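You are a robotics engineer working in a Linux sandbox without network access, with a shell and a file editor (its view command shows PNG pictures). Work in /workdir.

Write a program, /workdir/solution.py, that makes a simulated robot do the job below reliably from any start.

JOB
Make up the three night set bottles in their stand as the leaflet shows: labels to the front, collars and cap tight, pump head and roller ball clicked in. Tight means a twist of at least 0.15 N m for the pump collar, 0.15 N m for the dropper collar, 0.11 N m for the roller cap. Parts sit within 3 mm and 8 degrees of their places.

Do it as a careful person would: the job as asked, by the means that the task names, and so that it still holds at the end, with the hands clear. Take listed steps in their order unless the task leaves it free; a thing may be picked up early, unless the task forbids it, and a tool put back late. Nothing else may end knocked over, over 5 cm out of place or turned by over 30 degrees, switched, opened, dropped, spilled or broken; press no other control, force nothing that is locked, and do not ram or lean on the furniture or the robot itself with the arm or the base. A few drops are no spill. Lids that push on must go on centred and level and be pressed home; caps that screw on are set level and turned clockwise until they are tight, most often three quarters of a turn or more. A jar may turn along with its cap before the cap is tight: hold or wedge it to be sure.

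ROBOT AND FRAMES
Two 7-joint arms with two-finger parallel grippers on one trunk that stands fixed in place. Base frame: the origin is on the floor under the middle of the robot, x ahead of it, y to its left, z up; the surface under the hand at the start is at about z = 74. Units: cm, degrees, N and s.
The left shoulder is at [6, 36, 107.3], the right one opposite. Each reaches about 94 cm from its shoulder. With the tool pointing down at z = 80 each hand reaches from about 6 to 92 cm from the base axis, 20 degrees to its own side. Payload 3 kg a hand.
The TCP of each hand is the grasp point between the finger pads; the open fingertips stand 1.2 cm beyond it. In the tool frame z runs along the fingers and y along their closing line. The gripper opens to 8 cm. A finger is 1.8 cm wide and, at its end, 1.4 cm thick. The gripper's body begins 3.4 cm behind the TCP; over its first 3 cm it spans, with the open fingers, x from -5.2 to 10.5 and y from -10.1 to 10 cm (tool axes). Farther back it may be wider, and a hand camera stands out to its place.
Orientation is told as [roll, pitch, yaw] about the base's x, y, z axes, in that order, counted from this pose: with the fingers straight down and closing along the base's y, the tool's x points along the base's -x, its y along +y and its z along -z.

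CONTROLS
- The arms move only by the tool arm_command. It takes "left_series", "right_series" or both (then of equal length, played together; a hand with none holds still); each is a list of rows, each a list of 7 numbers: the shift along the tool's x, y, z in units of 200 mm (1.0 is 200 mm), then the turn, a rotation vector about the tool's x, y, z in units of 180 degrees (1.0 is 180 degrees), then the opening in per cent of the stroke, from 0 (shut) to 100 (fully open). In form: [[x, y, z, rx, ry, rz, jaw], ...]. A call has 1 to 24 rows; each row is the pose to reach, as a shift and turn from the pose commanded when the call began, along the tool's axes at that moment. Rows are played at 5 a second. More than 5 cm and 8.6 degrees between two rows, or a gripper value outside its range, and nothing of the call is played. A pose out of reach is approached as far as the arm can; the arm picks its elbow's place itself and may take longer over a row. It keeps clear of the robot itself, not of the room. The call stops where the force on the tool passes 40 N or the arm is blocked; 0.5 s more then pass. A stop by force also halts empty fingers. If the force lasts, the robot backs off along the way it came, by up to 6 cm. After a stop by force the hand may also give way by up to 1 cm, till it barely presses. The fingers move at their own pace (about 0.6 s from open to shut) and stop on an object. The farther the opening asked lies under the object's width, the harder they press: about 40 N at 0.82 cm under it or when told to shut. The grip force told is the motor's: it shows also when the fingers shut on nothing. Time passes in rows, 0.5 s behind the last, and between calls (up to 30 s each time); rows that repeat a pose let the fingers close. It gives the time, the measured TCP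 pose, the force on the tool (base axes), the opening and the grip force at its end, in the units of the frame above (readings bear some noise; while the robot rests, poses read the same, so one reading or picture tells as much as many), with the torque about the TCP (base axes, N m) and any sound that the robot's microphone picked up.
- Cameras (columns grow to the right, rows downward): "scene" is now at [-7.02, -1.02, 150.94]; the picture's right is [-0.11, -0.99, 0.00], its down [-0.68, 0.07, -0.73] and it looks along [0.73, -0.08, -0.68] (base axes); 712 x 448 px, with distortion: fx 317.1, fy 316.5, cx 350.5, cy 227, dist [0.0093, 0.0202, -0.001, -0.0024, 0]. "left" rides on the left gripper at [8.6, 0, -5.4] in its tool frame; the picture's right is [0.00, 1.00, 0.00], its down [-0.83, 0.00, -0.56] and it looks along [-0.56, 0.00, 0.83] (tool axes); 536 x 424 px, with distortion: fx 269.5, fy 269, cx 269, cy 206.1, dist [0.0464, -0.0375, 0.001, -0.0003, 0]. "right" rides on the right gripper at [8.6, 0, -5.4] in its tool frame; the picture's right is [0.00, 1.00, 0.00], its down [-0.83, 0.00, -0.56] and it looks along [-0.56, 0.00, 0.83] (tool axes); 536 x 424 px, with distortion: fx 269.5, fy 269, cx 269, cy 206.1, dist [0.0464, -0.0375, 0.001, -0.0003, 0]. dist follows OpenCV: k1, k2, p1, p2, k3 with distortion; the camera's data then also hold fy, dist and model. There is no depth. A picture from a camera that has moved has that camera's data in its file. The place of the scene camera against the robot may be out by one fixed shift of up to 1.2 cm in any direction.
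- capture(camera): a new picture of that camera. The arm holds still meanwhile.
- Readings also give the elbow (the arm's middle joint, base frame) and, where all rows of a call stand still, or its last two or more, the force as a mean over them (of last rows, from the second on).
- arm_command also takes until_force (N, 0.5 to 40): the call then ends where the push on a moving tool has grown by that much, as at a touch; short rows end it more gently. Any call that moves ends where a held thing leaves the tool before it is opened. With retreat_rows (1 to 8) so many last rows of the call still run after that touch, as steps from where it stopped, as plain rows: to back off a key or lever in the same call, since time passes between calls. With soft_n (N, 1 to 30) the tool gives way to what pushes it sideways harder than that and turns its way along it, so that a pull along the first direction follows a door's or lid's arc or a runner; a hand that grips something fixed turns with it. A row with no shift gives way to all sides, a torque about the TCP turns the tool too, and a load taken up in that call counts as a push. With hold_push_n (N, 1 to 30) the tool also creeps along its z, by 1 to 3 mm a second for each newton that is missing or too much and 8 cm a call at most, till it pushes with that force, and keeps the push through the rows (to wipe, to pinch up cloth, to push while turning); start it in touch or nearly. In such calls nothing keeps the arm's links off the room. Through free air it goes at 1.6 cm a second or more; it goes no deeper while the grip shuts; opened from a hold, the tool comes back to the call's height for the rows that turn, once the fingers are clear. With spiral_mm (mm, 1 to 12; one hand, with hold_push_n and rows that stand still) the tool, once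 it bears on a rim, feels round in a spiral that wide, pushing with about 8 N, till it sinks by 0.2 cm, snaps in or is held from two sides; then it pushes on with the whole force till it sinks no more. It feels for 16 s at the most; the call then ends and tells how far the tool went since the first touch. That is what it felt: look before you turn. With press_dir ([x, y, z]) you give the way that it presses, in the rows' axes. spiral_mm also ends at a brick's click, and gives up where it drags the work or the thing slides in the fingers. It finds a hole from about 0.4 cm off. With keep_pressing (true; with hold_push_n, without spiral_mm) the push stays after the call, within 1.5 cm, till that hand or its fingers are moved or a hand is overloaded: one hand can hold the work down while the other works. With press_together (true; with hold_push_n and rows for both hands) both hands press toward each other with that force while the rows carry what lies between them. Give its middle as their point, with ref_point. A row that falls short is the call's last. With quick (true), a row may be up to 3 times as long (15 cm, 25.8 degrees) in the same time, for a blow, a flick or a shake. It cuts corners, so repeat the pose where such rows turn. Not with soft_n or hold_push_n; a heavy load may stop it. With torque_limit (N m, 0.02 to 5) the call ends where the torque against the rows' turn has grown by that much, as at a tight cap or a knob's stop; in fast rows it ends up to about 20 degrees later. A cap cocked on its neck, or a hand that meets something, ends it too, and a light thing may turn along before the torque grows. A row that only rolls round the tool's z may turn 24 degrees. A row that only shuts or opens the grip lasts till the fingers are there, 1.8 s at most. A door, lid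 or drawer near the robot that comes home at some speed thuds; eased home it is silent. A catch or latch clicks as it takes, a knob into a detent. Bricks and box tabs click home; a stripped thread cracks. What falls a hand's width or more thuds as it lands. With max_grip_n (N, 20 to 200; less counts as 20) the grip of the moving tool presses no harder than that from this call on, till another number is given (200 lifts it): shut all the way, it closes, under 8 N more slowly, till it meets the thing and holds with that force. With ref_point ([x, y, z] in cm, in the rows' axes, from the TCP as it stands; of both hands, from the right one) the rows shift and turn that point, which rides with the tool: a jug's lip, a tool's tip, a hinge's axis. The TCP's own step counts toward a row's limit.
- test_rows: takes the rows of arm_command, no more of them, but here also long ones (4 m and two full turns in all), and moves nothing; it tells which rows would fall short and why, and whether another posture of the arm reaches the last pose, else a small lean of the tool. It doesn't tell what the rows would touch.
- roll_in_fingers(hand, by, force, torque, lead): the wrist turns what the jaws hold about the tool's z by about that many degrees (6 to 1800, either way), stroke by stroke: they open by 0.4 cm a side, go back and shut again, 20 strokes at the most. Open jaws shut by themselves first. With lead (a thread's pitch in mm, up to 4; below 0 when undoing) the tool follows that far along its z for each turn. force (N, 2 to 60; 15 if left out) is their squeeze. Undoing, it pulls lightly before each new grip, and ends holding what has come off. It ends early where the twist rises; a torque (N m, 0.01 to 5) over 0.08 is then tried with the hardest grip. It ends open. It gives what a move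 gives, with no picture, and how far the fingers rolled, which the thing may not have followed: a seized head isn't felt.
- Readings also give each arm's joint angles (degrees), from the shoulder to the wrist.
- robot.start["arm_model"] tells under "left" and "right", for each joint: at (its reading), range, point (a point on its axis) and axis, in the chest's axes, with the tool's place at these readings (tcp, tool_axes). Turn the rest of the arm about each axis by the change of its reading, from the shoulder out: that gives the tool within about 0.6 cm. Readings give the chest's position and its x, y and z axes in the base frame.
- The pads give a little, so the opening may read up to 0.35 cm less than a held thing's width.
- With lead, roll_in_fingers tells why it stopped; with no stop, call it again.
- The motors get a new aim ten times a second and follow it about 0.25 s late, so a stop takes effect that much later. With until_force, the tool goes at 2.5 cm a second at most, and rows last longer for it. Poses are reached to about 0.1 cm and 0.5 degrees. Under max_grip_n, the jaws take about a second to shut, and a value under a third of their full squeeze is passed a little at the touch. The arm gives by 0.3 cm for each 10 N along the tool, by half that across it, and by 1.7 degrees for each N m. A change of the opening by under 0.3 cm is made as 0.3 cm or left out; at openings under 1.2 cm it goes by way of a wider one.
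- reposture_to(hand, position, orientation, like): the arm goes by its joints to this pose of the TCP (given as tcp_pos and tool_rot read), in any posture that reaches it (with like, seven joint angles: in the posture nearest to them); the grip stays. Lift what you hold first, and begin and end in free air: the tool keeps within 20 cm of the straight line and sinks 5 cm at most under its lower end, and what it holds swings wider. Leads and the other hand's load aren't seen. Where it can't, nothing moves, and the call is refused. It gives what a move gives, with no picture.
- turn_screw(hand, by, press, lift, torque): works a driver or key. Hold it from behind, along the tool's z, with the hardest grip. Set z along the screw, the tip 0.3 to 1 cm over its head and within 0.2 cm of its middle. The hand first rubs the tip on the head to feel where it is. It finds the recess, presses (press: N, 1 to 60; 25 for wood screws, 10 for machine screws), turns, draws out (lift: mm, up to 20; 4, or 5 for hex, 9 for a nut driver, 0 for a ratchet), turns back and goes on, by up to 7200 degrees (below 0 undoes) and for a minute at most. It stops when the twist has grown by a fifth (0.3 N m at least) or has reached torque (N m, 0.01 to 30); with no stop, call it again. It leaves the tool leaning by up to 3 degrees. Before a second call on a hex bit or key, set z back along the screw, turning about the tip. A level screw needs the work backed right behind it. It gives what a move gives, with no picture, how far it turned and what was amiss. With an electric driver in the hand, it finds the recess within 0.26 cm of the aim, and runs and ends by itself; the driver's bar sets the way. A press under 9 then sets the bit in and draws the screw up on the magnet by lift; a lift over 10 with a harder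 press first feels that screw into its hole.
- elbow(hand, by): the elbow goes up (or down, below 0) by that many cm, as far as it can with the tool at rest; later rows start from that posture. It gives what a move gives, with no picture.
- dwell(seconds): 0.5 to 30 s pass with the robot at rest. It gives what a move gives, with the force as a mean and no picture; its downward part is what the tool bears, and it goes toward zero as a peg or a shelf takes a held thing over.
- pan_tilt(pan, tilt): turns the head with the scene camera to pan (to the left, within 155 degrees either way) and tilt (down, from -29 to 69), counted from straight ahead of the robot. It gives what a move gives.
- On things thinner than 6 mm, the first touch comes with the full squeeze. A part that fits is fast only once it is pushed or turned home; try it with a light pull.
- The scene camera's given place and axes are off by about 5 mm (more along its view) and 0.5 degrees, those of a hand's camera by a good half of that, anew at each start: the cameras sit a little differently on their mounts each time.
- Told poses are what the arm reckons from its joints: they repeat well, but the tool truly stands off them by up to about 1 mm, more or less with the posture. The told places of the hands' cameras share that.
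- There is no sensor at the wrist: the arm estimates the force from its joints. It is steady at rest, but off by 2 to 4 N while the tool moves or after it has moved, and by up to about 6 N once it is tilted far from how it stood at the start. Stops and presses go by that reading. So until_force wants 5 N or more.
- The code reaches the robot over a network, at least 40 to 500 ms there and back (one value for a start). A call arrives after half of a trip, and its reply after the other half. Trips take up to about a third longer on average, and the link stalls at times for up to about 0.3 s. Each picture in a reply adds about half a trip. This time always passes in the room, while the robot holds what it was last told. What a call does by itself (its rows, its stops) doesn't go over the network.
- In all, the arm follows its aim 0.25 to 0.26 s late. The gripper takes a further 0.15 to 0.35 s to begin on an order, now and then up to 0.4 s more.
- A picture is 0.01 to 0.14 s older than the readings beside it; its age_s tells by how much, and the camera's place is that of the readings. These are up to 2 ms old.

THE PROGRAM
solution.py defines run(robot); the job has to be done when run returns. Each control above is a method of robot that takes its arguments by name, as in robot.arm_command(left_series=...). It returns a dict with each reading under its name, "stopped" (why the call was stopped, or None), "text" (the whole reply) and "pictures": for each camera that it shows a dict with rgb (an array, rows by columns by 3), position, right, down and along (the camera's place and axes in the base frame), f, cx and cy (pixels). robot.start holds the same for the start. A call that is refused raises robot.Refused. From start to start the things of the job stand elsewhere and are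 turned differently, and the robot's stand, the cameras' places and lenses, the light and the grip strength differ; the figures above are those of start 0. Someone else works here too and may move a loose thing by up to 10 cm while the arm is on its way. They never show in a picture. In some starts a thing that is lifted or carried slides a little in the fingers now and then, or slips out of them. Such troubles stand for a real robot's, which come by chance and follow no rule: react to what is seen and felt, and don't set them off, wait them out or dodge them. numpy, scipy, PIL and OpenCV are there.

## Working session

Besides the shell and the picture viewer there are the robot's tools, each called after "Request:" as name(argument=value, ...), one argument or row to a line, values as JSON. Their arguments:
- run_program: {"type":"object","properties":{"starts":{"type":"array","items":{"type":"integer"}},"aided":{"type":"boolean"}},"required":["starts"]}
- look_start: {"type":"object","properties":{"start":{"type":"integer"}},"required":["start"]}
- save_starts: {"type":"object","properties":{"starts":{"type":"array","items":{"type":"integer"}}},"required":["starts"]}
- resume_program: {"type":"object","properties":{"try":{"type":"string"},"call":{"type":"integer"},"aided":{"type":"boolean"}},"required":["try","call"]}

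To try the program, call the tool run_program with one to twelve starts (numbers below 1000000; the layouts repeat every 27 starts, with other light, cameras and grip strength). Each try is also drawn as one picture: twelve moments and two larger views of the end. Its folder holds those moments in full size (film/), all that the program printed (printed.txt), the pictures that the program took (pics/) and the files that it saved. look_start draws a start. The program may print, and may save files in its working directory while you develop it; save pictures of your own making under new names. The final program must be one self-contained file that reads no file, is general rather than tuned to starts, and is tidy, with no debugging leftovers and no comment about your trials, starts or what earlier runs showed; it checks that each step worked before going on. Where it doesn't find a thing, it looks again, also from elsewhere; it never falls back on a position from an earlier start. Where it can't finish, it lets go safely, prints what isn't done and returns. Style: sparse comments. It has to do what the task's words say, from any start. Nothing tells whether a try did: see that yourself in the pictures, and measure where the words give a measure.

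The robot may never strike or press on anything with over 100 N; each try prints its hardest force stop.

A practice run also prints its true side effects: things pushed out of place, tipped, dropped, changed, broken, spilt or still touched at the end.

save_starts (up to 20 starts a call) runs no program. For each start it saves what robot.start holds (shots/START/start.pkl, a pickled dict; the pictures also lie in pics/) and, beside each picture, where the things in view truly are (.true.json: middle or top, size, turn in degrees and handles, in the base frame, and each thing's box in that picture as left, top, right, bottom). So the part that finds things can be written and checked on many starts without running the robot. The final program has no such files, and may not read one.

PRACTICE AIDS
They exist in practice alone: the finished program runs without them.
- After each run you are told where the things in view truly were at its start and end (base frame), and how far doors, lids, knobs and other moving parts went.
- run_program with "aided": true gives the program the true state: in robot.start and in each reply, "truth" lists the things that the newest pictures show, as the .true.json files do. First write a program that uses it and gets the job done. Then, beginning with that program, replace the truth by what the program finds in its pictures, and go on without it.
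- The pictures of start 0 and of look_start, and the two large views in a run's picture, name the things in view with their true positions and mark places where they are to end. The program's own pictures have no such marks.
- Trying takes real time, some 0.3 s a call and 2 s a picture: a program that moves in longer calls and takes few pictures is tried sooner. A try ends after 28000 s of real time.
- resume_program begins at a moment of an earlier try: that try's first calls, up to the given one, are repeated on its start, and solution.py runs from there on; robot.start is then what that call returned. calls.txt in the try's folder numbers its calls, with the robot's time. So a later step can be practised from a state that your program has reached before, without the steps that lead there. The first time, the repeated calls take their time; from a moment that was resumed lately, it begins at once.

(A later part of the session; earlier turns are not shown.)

```bash
cd /workdir; ls; ls dev; ls runs | tail -20
```

```text
__pycache__
dev
m.png
m2.png
m3.png
pics
runs
shots
solution.py
start0
tab.py
arm.py
build.sh
calib.py
core.py
data.py
dbg.py
dims.pkl
exp1.py
exp2.py
exp3.py
exp4.py
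exp5.py
exp6.py
exp7.py
fitdims.py
fl.sh
head5.py
head6.py
lib0.py
lv.py
mont.py
mounts.pkl
off.py
shapes.py
shp.py
sl.sh
t1.py
t10.py
t11.py
t2.py
t3.py
t4.py
t5.py
t6.py
t7.py
t8.py
t9.py
027_start3
028_start3
029_start3
030_start3
031_start3
032_start3
033_start3
034_start3
035_start3
036_start3
037_start3
038_start3
039_start3
040_start3
041_start3
042_start3
043_start3
044_start3
045_start3
046_start3
```

```bash
cd /workdir/dev; cat core.py shapes.py arm.py calib.py dbg.py
```

```text
import copy
import math

import numpy as np
import cv2
from scipy.spatial.transform import Rotation

UP = np.array([0.0, 0.0, 1.0])
TOOL_DOWN = np.diag([-1.0, 1.0, -1.0])


def turn(rotvec):
    return cv2.Rodrigues(np.radians(np.asarray(rotvec, float)))[0]


def about_z(angle):
    return turn(UP * angle)


def unit(v):
    return v / np.maximum(np.linalg.norm(v, axis=-1, keepdims=True), 1e-9)


def wrap(angle):
    return (angle + 180) % 360 - 180


class Shape:
    """Edges and opaque solids of a thing, in its own frame.

    An edge sample with a radius stands for the silhouette of a rod of that radius."""

    def __init__(self):
        self.points, self.tangents, self.radii = np.zeros((0, 3)), np.zeros((0, 3)), np.zeros(0)
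        self.boxes, self.rods = [], []

    def edge(self, points, tangents, radius):
        for r in (radius, -radius) if radius else (0,):
            self.points = np.vstack([self.points, points])
            self.tangents = np.vstack([self.tangents, np.broadcast_to(tangents, points.shape)])
            self.radii = np.r_[self.radii, np.full(len(points), r)]

    def line(self, a, b, radius=0, step=0.2):
        a, b = np.array(a, float), np.array(b, float)
        n = max(2, int(np.linalg.norm(b - a) / step + 0.37))
        self.edge(a + (b - a) * ((np.arange(n) + 0.5) / n)[:, None], unit(b - a), radius)

    def loop(self, corners, radius=0, step=0.2):
        for a, b in zip(corners, corners[1:] + corners[:1]):
            self.line(a, b, radius, step)

    def ring(self, r, z, radius=0, at=(0, 0), n=32):
        a = np.arange(n) * 2 * np.pi / n
        c, s = np.cos(a), np.sin(a)
        self.edge(np.c_[at[0] + r * c, at[1] + r * s, np.full(n, z)], np.c_[-s, c, 0 * a], radius)

    def rod(self, r, z0, z1, at=(0, 0), rims=(True, True), step=0.15):
        self.line((*at, z0 + 0.05), (*at, z1 - 0.05), r, step)
        for z, drawn in zip((z0, z1), rims):
            if drawn:
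                self.ring(r, z, at=at)
        self.rods.append((*at, r, z0, z1))

    def block(self, low, high, r, step=0.25):
        """A box whose edges are rounded by r."""
        low, high = np.array(low, float), np.array(high, float)
        ends = np.array([low + r, high - r])
        for axis in range(3):
            for i, j in ((0, 0), (0, 1), (1, 0), (1, 1)):
                a, b = ends.copy()
                u, v = (axis + 1) % 3, (axis + 2) % 3
                a[u] = b[u] = ends[i, u]
                a[v] = b[v] = ends[j, v]
                self.line(a, b, r, step)
            lo, hi = ends.copy()
            lo[axis], hi[axis] = low[axis], high[axis]
            self.boxes.append((lo, hi))


def rectangle(x0, x1, y0, y1, z):
    return [(x0, y0, z), (x1, y0, z), (x1, y1, z), (x0, y1, z)]


def front_rectangle(half, y, z0, z1):
    return [(-half, y, z0), (half, y, z0), (half, y, z1), (-half, y, z1)]


class Body:
    def __init__(self, shape, pos, axes):
        self.shape, self.pos, self.axes = shape, np.array(pos, float), np.array(axes, float)

    def world(self, local):
        return self.pos + np.asarray(local, float) @ self.axes.T

    @property
    def yaw(self):
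        return math.degrees(math.atan2(self.axes[1, 0], self.axes[0, 0]))

    def outline(self, eye):
        s = self.shape
        points, tangents = self.world(s.points), s.tangents @ self.axes.T
        to_eye = eye - points
        to_eye -= tangents * (to_eye * tangents).sum(1, keepdims=True)
        sine = np.clip(np.abs(s.radii) / np.maximum(np.linalg.norm(to_eye, axis=1), 1e-6), 0, 1)
        to_eye = unit(to_eye)
        side = np.cross(tangents, to_eye) * (s.radii * np.sqrt(1 - sine ** 2))[:, None]
        return points + side + to_eye * (np.abs(s.radii) * sine)[:, None], tangents

    def hides(self, points, eye, margin):
        """Which points this body, grown by margin, covers as seen from eye."""
        start = (points - self.pos) @ self.axes
        way = (eye - points) @ self.axes
        way[np.abs(way) < 1e-9] = 1e-9
        hidden = np.zeros(len(points), bool)
        for low, high in self.shape.boxes:
            a, b = (low - margin - start) / way, (high + margin - start) / way
            hidden |= np.maximum(np.minimum(a, b).max(1), 0) < np.minimum(np.maximum(a, b).min(1), 1)
        flat = (way[:, :2] ** 2).sum(1)
        for x, y, r, z0, z1 in self.shape.rods:
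            offset = start[:, :2] - (x, y)
            mid = -(offset * way[:, :2]).sum(1) / flat
            half = np.sqrt(np.maximum(mid ** 2 - ((offset ** 2).sum(1) - (r + margin) ** 2) / flat, 0))
            a, b = (z0 - margin - start[:, 2]) / way[:, 2], (z1 + margin - start[:, 2]) / way[:, 2]
            enter = np.maximum(np.maximum(mid - half, np.minimum(a, b)), 0)
            hidden |= enter < np.minimum(np.minimum(mid + half, np.maximum(a, b)), 1)
        return hidden


class View:
    """A picture with its camera; mount is the camera's shift (cm) and turn (degrees) in its own axes."""

    def __init__(self, picture, mount, blockers=()):
        self.rgb = np.ascontiguousarray(picture["rgb"])
        self.told_eye = np.array(picture["position"], float)
        u, _, vt = np.linalg.svd(np.array([picture[k] for k in ("right", "down", "along")], float))
        self.told_axes = u @ vt
        self.focal = np.array([picture["f"], picture.get("fy", picture["f"])], float)
        self.centre = np.array([picture["cx"], picture["cy"]], float)
        self.dist = np.array(picture.get("dist", np.zeros(5)), float)
        self.size = np.array(self.rgb.shape[1::-1])
        self.blockers = list(blockers)
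        self.tone = cv2.GaussianBlur(np.sqrt(self.rgb.astype(np.float32) + 10), (0, 0), 0.6)
        self.slopes = {}
        self.mount(mount)

    def mount(self, mount):
        self.eye = self.told_eye + mount[:3] @ self.told_axes
        self.axes = turn(mount[3:]) @ self.told_axes

    def bare(self):
        view = copy.copy(self)
        view.blockers = []
        return view

    def project(self, points):
        p = (points - self.eye) @ self.axes.T
        depth = np.maximum(p[..., 2], 1e-3)
        x, y = np.clip(p[..., 0] / depth, -1.6, 1.6), np.clip(p[..., 1] / depth, -1.2, 1.2)
        k1, k2, p1, p2, k3 = self.dist
        r2 = x * x + y * y
        gain = 1 + r2 * (k1 + r2 * (k2 + r2 * k3))
        bent = np.stack([x * gain + 2 * p1 * x * y + p2 * (r2 + 2 * x * x),
                         y * gain + 2 * p2 * x * y + p1 * (r2 + 2 * y * y)], -1)
        bent[(p[..., 2] < 1) | (r2 > 2.2)] = 9
        return bent * self.focal + self.centre

    def rays(self, pixels):
        pixels = (np.asarray(pixels, float).reshape(-1, 1, 2) - self.centre) / self.focal
        flat = cv2.undistortPoints(pixels, np.eye(3), self.dist)[:, 0]
        return np.c_[flat, np.ones(len(flat))] @ self.axes

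    def on_level(self, pixels, z):
        rays = self.rays(pixels)
        return self.eye + rays * ((z - self.eye[2]) / np.minimum(rays[:, 2:], -1e-3))

    def inside(self, pixels, border=3):
        return ((pixels > border) & (pixels < self.size - 1 - border)).all(-1)

    def sample(self, image, pixels):
        grid = pixels.reshape(len(pixels), -1, 2).astype(np.float32)
        values = cv2.remap(image, grid, None, cv2.INTER_LINEAR, borderMode=cv2.BORDER_REPLICATE)
        return values.reshape(pixels.shape[:-1] + image.shape[2:])

    def edges_of(self, body, others=()):
        """Indices, pixels and normals of the body's edge samples that are in plain sight."""
        points, tangents = body.outline(self.eye)
        pixels = self.project(points)
        along = (self.project(points + 0.02 * tangents) - pixels) / 0.02
        scale = self.focal[0] / np.linalg.norm(points - self.eye, axis=1)
        seen = self.inside(pixels) & (np.linalg.norm(along, axis=1) > 0.3 * scale)
        seen &= ~body.hides(points, self.eye, -0.012)
        for other in others:
            if other is not body:
                seen &= ~other.hides(points, self.eye, -0.012)
        for blocker in self.blockers:
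            if blocker.shape is not body.shape:
                seen &= ~blocker.hides(points, self.eye, 0.1)
        index = np.flatnonzero(seen)
        return index, pixels[index], unit(along[index]) @ np.array([[0, 1.0], [-1, 0]])

    def edge_score(self, body, shifts, blur=1.0, others=(), most=160):
        """How well the body's edges would lie on the picture's at each shift, and how many were tried."""
        if blur not in self.slopes:
            smooth = cv2.GaussianBlur(self.tone, (0, 0), blur)
            gx, gy = (cv2.Sobel(smooth, -1, k, 1 - k, scale=(0.6 + blur) / 8) for k in (1, 0))
            self.slopes[blur] = np.dstack([(gx * gx - gy * gy).sum(2), (2 * gx * gy).sum(2)])
        index, _, normals = self.edges_of(body, others)
        count = len(index)
        if count < 5:
            return np.zeros(len(shifts)), 0
        some = np.unique(np.linspace(0, count - 1, most).astype(int))
        (nx, ny), points = normals[some].T, body.outline(self.eye)[0][index[some]]
        scores = []
        for part in np.array_split(shifts, len(shifts) // 2000 + 1):
            pixels = self.project(points + part[:, None])
            slope = self.sample(self.slopes[blur], pixels)
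            across = np.sqrt(np.maximum(slope[..., 0] * (nx * nx - ny * ny) + slope[..., 1] * 2 * nx * ny, 0))
            scores.append((across / (across + 0.6) * self.inside(pixels)).mean(1))
        return np.concatenate(scores), count

    def nearest_edges(self, pixels, normals, reach):
        """Offset along each normal to the likeliest edge within reach, and that edge's strength."""
        steps = np.arange(-reach - 1.5, reach + 1.6, 0.5)
        line = pixels[:, None] + normals[:, None] * steps[:, None]
        sideways = normals[:, None, ::-1] * (1, -1)
        profile = sum(self.sample(self.tone, line + k * sideways) for k in (-1, 0, 1)) / 3
        slope = np.linalg.norm(profile[:, 2:] - profile[:, :-2], axis=2)
        left, mid, right = slope[:, :-2], slope[:, 1:-1], slope[:, 2:]
        steps = steps[2:-2]
        score = np.where((mid >= left) & (mid > right), np.minimum(mid, 1.5) * np.exp(-(steps / reach) ** 2), 0)
        pick = np.arange(len(pixels)), score.argmax(1)
        left, mid, right = left[pick], mid[pick], right[pick]
        offset = steps[pick[1]] + 0.25 * (right - left) / np.maximum(2 * mid - left - right, 1e-6)
        return offset, np.where(score[pick] > 0, mid, 0)


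def adjust(place, spread, pairs, others=(), reaches=(6, 4, 3, 2, 2, 1.5)):
    """Moves the parameters that place() applies till the bodies' edges lie on those in the views.

    Returns the parameters and the share of the edge samples that were matched."""
    spread = np.asarray(spread, float)
    x = np.zeros(len(spread))
    share = 0.0
    for reach in reaches:
        place(x)
        found = []
        for view, body in pairs:
            index, pixels, normals = view.edges_of(body, others)
            if len(index):
                offset, strength = view.nearest_edges(pixels, normals, reach)
                found.append((view, body, index, pixels, normals, offset, strength))
        if not found:
            return x, 0.0
        offset = np.concatenate([f[5] for f in found])
        trust = np.clip((np.concatenate([f[6] for f in found]) - 0.15) / 0.5, 0, 1)
        slopes = np.zeros((len(offset), len(x)))
        for k, step in enumerate(np.eye(len(x)) * 1e-3):
            place(x + step)
            slopes[:, k] = np.concatenate([((view.project(body.outline(view.eye)[0][index]) - pixels) * normals).sum(1)
                                           for view, body, index, pixels, normals, _, _ in found]) / 1e-3
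        change = np.zeros(len(x))
        for _ in range(6):
            weight = trust / (1 + ((offset - slopes @ change) / (0.3 * reach)) ** 2) ** 2
            change = np.linalg.solve(slopes.T @ (slopes * weight[:, None]) + np.diag(spread ** -2),
                                     slopes.T @ (weight * offset) - x / spread ** 2)
        x = x + change
        share = float(np.mean((np.abs(offset - slopes @ change) < 0.8) * trust))
    place(x)
    return x, share


def grid(spans, step):
    """Shifts within the given half spans, or (low, high) pairs, along three axes."""
    spans = [span if np.ndim(span) else (-span, span) for span in spans]
    ticks = [np.arange(math.ceil(low / step - 1e-6), math.floor(high / step + 1e-6) + 1) * step for low, high in spans]
    return np.stack(np.meshgrid(*ticks, indexing="ij"), -1).reshape(-1, 3)


def scores_at(pairs, shifts, blur=1.0, others=()):
    tried = [view.edge_score(body, shifts, blur, others) for view, body in pairs]
    return sum(score * count for score, count in tried) / max(sum(count for _, count in tried), 1)


STAND_TOP, STAND_HALF, POCKET_FLOOR, TRAY_FLOOR = 2.8, (10.0, 3.8), 0.8, 0.4
# pocket's place along the stand, half width, shoulder, neck radius, bore radius, height, label (half width, foot, top)
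BOTTLES = {"lotion bottle": (-6.4, 1.9, 8.6, 1.2, 0.72, 10.0, (1.52, 2.37, 7.21)),
           "serum bottle": (0.0, 1.6, 6.6, 0.89, 0.57, 8.0, (1.22, 2.39, 6.03)),
           "eye gel bottle": (6.0, 1.3, 5.8, 0.79, 0.52, 7.2, (0.92, 2.37, 5.23))}
# outer radius, height, radius of the hole
CAPS = {"pump collar": (1.6, 1.75, 0.62), "dropper collar": (1.3, 1.8, 0.62), "roller cap": (1.2, 3.15, 0)}


def make_shapes():
    """The things as the leaflet draws them: z up, the front along -y. Inserts count from their seating face."""
    shapes = {}
    s = shapes["stand"] = Shape()
    hx, hy = STAND_HALF
    s.loop(rectangle(-hx + 0.02, hx - 0.02, -hy, hy, STAND_TOP), step=0.4)
    s.loop(front_rectangle(4.52, -hy, 0.89, 2.31), step=0.4)
    s.boxes.append((np.array([-hx, -hy, 0]), np.array([hx, hy, STAND_TOP])))
    for name, (at, half, shoulder, neck, bore, height, (label, foot, top)) in BOTTLES.items():
        pocket = half + 0.045
        shapes["stand"].loop(rectangle(at - pocket, at + pocket, -pocket, pocket, STAND_TOP))
        s = shapes[name] = Shape()
        s.block((-half + 0.015, -half + 0.015, 0), (half - 0.015, half - 0.015, shoulder), 0.25)
        s.rod(neck, shoulder, height - 0.04, rims=(False, True))
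        s.ring(bore, height - 0.04)
        s.loop(front_rectangle(label, -half - 0.005, foot, top))
    for name, (radius, height, hole) in CAPS.items():
        s = shapes[name] = Shape()
        s.rod(radius, 0, height)
        if hole:
            s.ring(hole, height)
    s = shapes["pump stem"] = Shape()
    s.rod(1.14, 0, 0.2)
    s.rod(0.6, 0.2, 1.4, rims=(False, True))
    s.rod(0.28, 1.4, 2.6, rims=(False, True))
    s.rod(0.55, -3.0, 0, rims=(False, False))
    s.rod(0.17, -7.8, -3.5, rims=(False, False))
    s = shapes["pipette"] = Shape()
    s.rod(0.83, 0, 0.12, rims=(True, False))
    s.rod(0.59, 0.12, 2.6, rims=(False, False))
    s.ring(0.001, 2.6, 0.59, n=8)
    s.rod(0.3, -5.2, 0, rims=(False, False))
    s = shapes["roller ball"] = Shape()
    s.rod(0.755, 0, 0.88)
    s.ring(0.45, 0.88)
    s.rod(0.52, -0.8, 0, rims=(True, False))
    s = shapes["pump head"] = Shape()
    s.rod(0.9, 0, 1.72)
    s.block((-0.35, -2.39, 1.15), (0.35, -0.8, 1.7), 0.08, 0.15)
    s = shapes["pad"] = Shape()
    for x, z, end in ((0.87, 0.85, 1.3), (0.87, -0.65, 0.83), (-0.87, -0.65, 0.83)):
        s.line((x, 0.25, z), (x, end, z), step=0.1)
    s.line((0.87, 0.93, -0.55), (0.87, 0.93, 0.75), step=0.1)
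    s.line((0.87, 1.415, -0.45), (0.87, 1.415, 0.75), step=0.1)
    s = shapes["finger"] = Shape()
    for low, high in (((-0.9, -0.03, -0.65), (0.9, 1.4, 0.9)), ((-0.9, 0.9, -1.6), (0.9, 2.1, -0.65)),
                      ((-1.0, 1.3, -2.4), (1.0, 2.8, -1.5)), ((-1.1, 1.4, -5), (1.1, 3.3, -2.3))):
        s.boxes.append((np.array(low), np.array(high)))
    return shapes


SHAPES = make_shapes()


def fit(body, views, shift, tilt=0.0, spin=0.0, others=(), frame=np.eye(3), pivot=(0, 0, 0), reaches=(6, 4, 3, 2, 2, 1.5)):
    """Refines a body's pose; shift (cm) and tilt, spin (degrees) are the doubts along and about the frame's axes."""
    point, axes = body.world(pivot), body.axes.copy()

    def place(x):
        body.axes = turn(frame @ x[3:]) @ axes
        body.pos = point + frame @ x[:3] - body.axes @ pivot

    spread = np.maximum(np.r_[np.broadcast_to(shift, 3), np.broadcast_to(tilt, 2), spin], 1e-4)
    return adjust(place, spread, [(view, body) for view in views], others, reaches)[1]


class Trouble(Exception):
    pass


def tool_axes(yaw=0.0, pitch=0.0):
    return about_z(yaw) @ turn([0, pitch, 0]) @ TOOL_DOWN


def rotvec(matrix):
    return Rotation.from_matrix(matrix).as_rotvec(degrees=True)


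class Arm:
    def __init__(self, robot, readings, side):
        self.robot, self.readings, self.side = robot, readings, side
        self.sign = 1 if side == "left" else -1
        self.opening = 8.0
        self.mount = np.zeros(6)
        picture = robot.start["pictures"].get(side)
        self.eye_in_tool = (picture["position"] - self.pos) @ self.axes if picture else np.array([8.6, 0, -5.4])

    pos = property(lambda self: np.array(self.readings[self.side + "_tcp_pos"], float))
    force = property(lambda self: np.array(self.readings[self.side + "_ft_force"], float))
    gap = property(lambda self: self.readings[self.side + "_finger_gap"])

    @property
    def axes(self):
        return Rotation.from_euler("xyz", self.readings[self.side + "_tool_rot"], degrees=True).as_matrix() @ TOOL_DOWN

    @property
    def yaw(self):
        return self.wrist_yaw(self.pos, self.axes)

    def middle_yaw(self, pos):
        return math.degrees(math.atan2(pos[1] - 36 * self.sign, pos[0] - 6)) - 45 * self.sign

    def wrist_yaw(self, pos, axes):
        """The tool's yaw, counted the way round that the wrist can get there."""
        middle = self.middle_yaw(pos)
        return middle + wrap(math.degrees(math.atan2(-axes[0, 1], axes[1, 1])) - middle)

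    def call(self, control, **arguments):
        reply = getattr(self.robot, control)(**arguments)
        self.readings.update(reply)
        return reply

    def play(self, steps, **options):
        """Plays (shift, turn) steps given in base axes, counted from the present pose."""
        axes = self.axes
        rows = [[*map(float, np.asarray(shift) @ axes / 20), *map(float, np.asarray(spin) @ axes / 180),
                 float(np.clip(self.opening / 0.08, 0, 100))] for shift, spin in steps]
        return self.call("arm_command", **{self.side + "_series": rows}, **options)

    def stay(self, rows=2, **options):
        return self.play([(np.zeros(3), np.zeros(3))] * rows, **options)

    def shift(self, shift, step=1.0, **options):
        shift = np.asarray(shift, float)
        n = int(np.clip(math.ceil(np.linalg.norm(shift) / step), 1, 24))
        return self.play([(shift * (i + 1) / n, np.zeros(3)) for i in range(n)], **options)

    def move(self, pos, axes=None, step=4.0, **options):
        pos = np.asarray(pos, float)
        axes = self.axes if axes is None else axes
        shift, spin = pos - self.pos, rotvec(axes @ self.axes.T)
        swing = self.wrist_yaw(pos, axes) - self.yaw
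        n = math.ceil(max(np.linalg.norm(shift) / step, max(np.linalg.norm(spin), abs(swing)) / 7.5) * 1.3 + 0.01)
        if n > 24:
            self.move(self.pos + shift / 2, about_z(swing / 2) @ self.axes, step, **options)
            return self.move(pos, axes, step, **options)
        t = np.arange(1, n + 1) / n
        t = t - 0.3 * np.sin(2 * np.pi * t) / (2 * np.pi)
        reply = self.play([(shift * k, spin * k) for k in t], **options)
        if reply["stopped"] and not options:
            raise Trouble(f"the {self.side} arm was stopped: {reply['stopped']}")
        return reply

    def settle(self, pos, axes, point=(0, 0, 0), within=0.03):
        """Hops till a point of the tool stands where the pose wants it; the arm ignores smaller steps."""
        goal = pos + axes @ point
        for attempt in range(8):
            miss, spin = goal - self.pos - self.axes @ point, rotvec(axes @ self.axes.T)
            askew = np.linalg.norm(spin) > 0.5 and attempt < 3
            if np.linalg.norm(miss[:2]) < within + 0.003 * attempt and abs(miss[2]) < 0.12 and not askew:
                break
            spin = spin * askew
            shift = miss * (0.7 if np.linalg.norm(miss) < 0.15 else 1) - np.cross(np.radians(spin), self.axes @ point)
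            self.play([(shift + 0.25 * UP, spin + UP * askew), (shift, spin)])

    def open(self, gap):
        self.opening = min(gap, 8.0)
        self.stay(3)

    def grip(self, force):
        self.opening = 0.0
        self.stay(4, max_grip_n=force)

    def fingers(self, shape):
        return [Body(SHAPES[shape], self.pos + self.axes[:, 1] * k * self.gap / 2, self.axes * (1, k, 1)) for k in (1, -1)]

    def look(self):
        picture = self.call("capture", camera=self.side)["pictures"][self.side]
        view = View(dict(picture, position=self.pos + self.axes @ self.eye_in_tool), self.mount, self.fingers("finger"))
        view.pads = self.fingers("pad")
        return view

    def look_at(self, point, distance, yaw=0.0, pitch=0.0):
        axes = tool_axes(yaw, pitch)
        self.move(point - axes @ (np.array([-0.45, 0, 0.893]) * distance + self.eye_in_tool), axes)
        return self.look()


def snap(body, views, spans, step, turns=((0, 0, 0),), others=(), frame=np.eye(3), pivot=(0, 0, 0)):
    """Moves the body to the best of a grid of shifts and turns, given in the frame's axes."""
    point, shifts, best = body.world(pivot), grid(spans, step) @ frame.T, (-1, None, None)
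    pixel = np.linalg.norm(point - views[0].eye) / views[0].focal[0]
    blur = float(np.clip(round(step / pixel) / 2, 1, 4))
    for spin in turns:
        axes = turn(frame @ spin) @ body.axes
        trial = Body(body.shape, point - axes @ pivot, axes)
        scores = scores_at([(view, trial) for view in views], shifts, blur, [o for o in others if o is not body])
        if scores.max() > best[0]:
            best = scores.max(), trial.pos + shifts[scores.argmax()], axes
    score, body.pos, body.axes = best
    return score


def spins(span, step):
    return [(0, 0, angle) for angle in np.arange(-span, span + 1e-6, step)]


def calibrate_on_pads(arm, view):
    """Finds where the camera really sits from the open fingers in its picture."""
    bare = view.bare()
    bare.mount(np.zeros(6))
    shifts = grid((0.9, 0.9, 1.1), 0.06)
    scores = scores_at([(bare, pad) for pad in view.pads], -shifts @ bare.axes, 1.0)
    start = np.r_[shifts[scores.argmax()], 0, 0, 0]
    x, share = adjust(lambda x: bare.mount(start + np.r_[x, 0, 0, 0]), [0.3] * 3, [(bare, pad) for pad in view.pads], (), (3, 2, 2, 1.5))
    arm.mount = start + np.r_[x, 0, 0, 0]
    view.mount(arm.mount)
    return share


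def calibrate_on_stand(arm, views, stand, others=()):
    """Refines the camera's mount and the stand's pose together, from views round the stand."""
    bare = [view.bare() for view in views]
    pos, axes, start = stand.pos.copy(), stand.axes.copy(), arm.mount.copy()

    def place(x):
        for view in views + bare:
            view.mount(start + x[:6])
        stand.pos, stand.axes = pos + x[6:9], about_z(x[9]) @ axes

    pairs = [(view, stand) for view in views] + [(view, pad) for view in bare for pad in view.pads]
    x, share = adjust(place, [0.3] * 3 + [0.4] * 3 + [0.5] * 3 + [3], pairs, others, (6, 4, 4, 3, 3, 2, 2, 1.5))
    arm.mount = start + x[:6]
    return share


import pickle as _pk
np.set_printoptions(suppress=True, linewidth=200, precision=3)
_LOG = open("log.txt", "w")
_N = [0]
_TR = {}
NAMES={'bottle stand':'stand','dropper pipette':'pipette'}
def log(*a):
    print(f"[{_N[0]}]", *a, file=_LOG, flush=True)
_call = Arm.call
def _dcall(self, control, **k):
    r = _call(self, control, **k); _N[0] += 1
    t = r.get("truth")
    if t:
        for x in (t if isinstance(t, list) else t["things"]): _TR[NAMES.get(x["name"], x["name"])] = x
    opts = {a: b for a, b in k.items() if not a.endswith("_series")}
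    extra = [l for l in r["text"].split("\n") if not l.startswith(("t:", "left_", "right_", "chest", "head pan", "left joints", "right joints", "pictures"))]
    if control != "capture":
        log(f"  {r['t']:.0f}s {self.side[0]} {control[:4]}{len(k.get(self.side + '_series', []))} {opts or ''} p{self.pos} r{r[self.side + '_tool_rot']} F{r[self.side + '_ft_force']} Tz{r[self.side + '_ft_torque'][2]} g{self.gap}/{r[self.side + '_grasp_force']}", *extra)
    else:
        p = r["pictures"][k["camera"]]
        _pk.dump((dict(p, rgb=cv2.imencode(".png", p["rgb"])[1]), {a: b for a, b in self.readings.items() if a not in ("pictures", "text", "arm_model")}, self.side, self.mount, self.eye_in_tool), open(f"v{_N[0]:04d}.pkl", "wb"))
        log("  capture", k["camera"])
    return r
Arm.call = _dcall
def truth_body(name):
    t = _TR[name]; p = np.array(t["centre"], float); p[2] = t["foot_top_z"][0]; R = about_z(t["yaw"])
    if name == "pump head": p += R @ [0, .75, 0]
    p[2] += {"pump stem": 7.8, "pipette": 6.0, "roller ball": .8}.get(name, 0)
    return Body(SHAPES[name], p, R)
def seed_truth(robot):
    t = robot.start.get("truth") or []
    for x in (t if isinstance(t, list) else t["things"]): _TR[NAMES.get(x["name"], x["name"])] = x
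def guard(f):
    def run(robot):
        try: f(robot)
        except Exception as e:
            import traceback; log(traceback.format_exc()); print("CRASH", repr(e)[:200])
    return run
```

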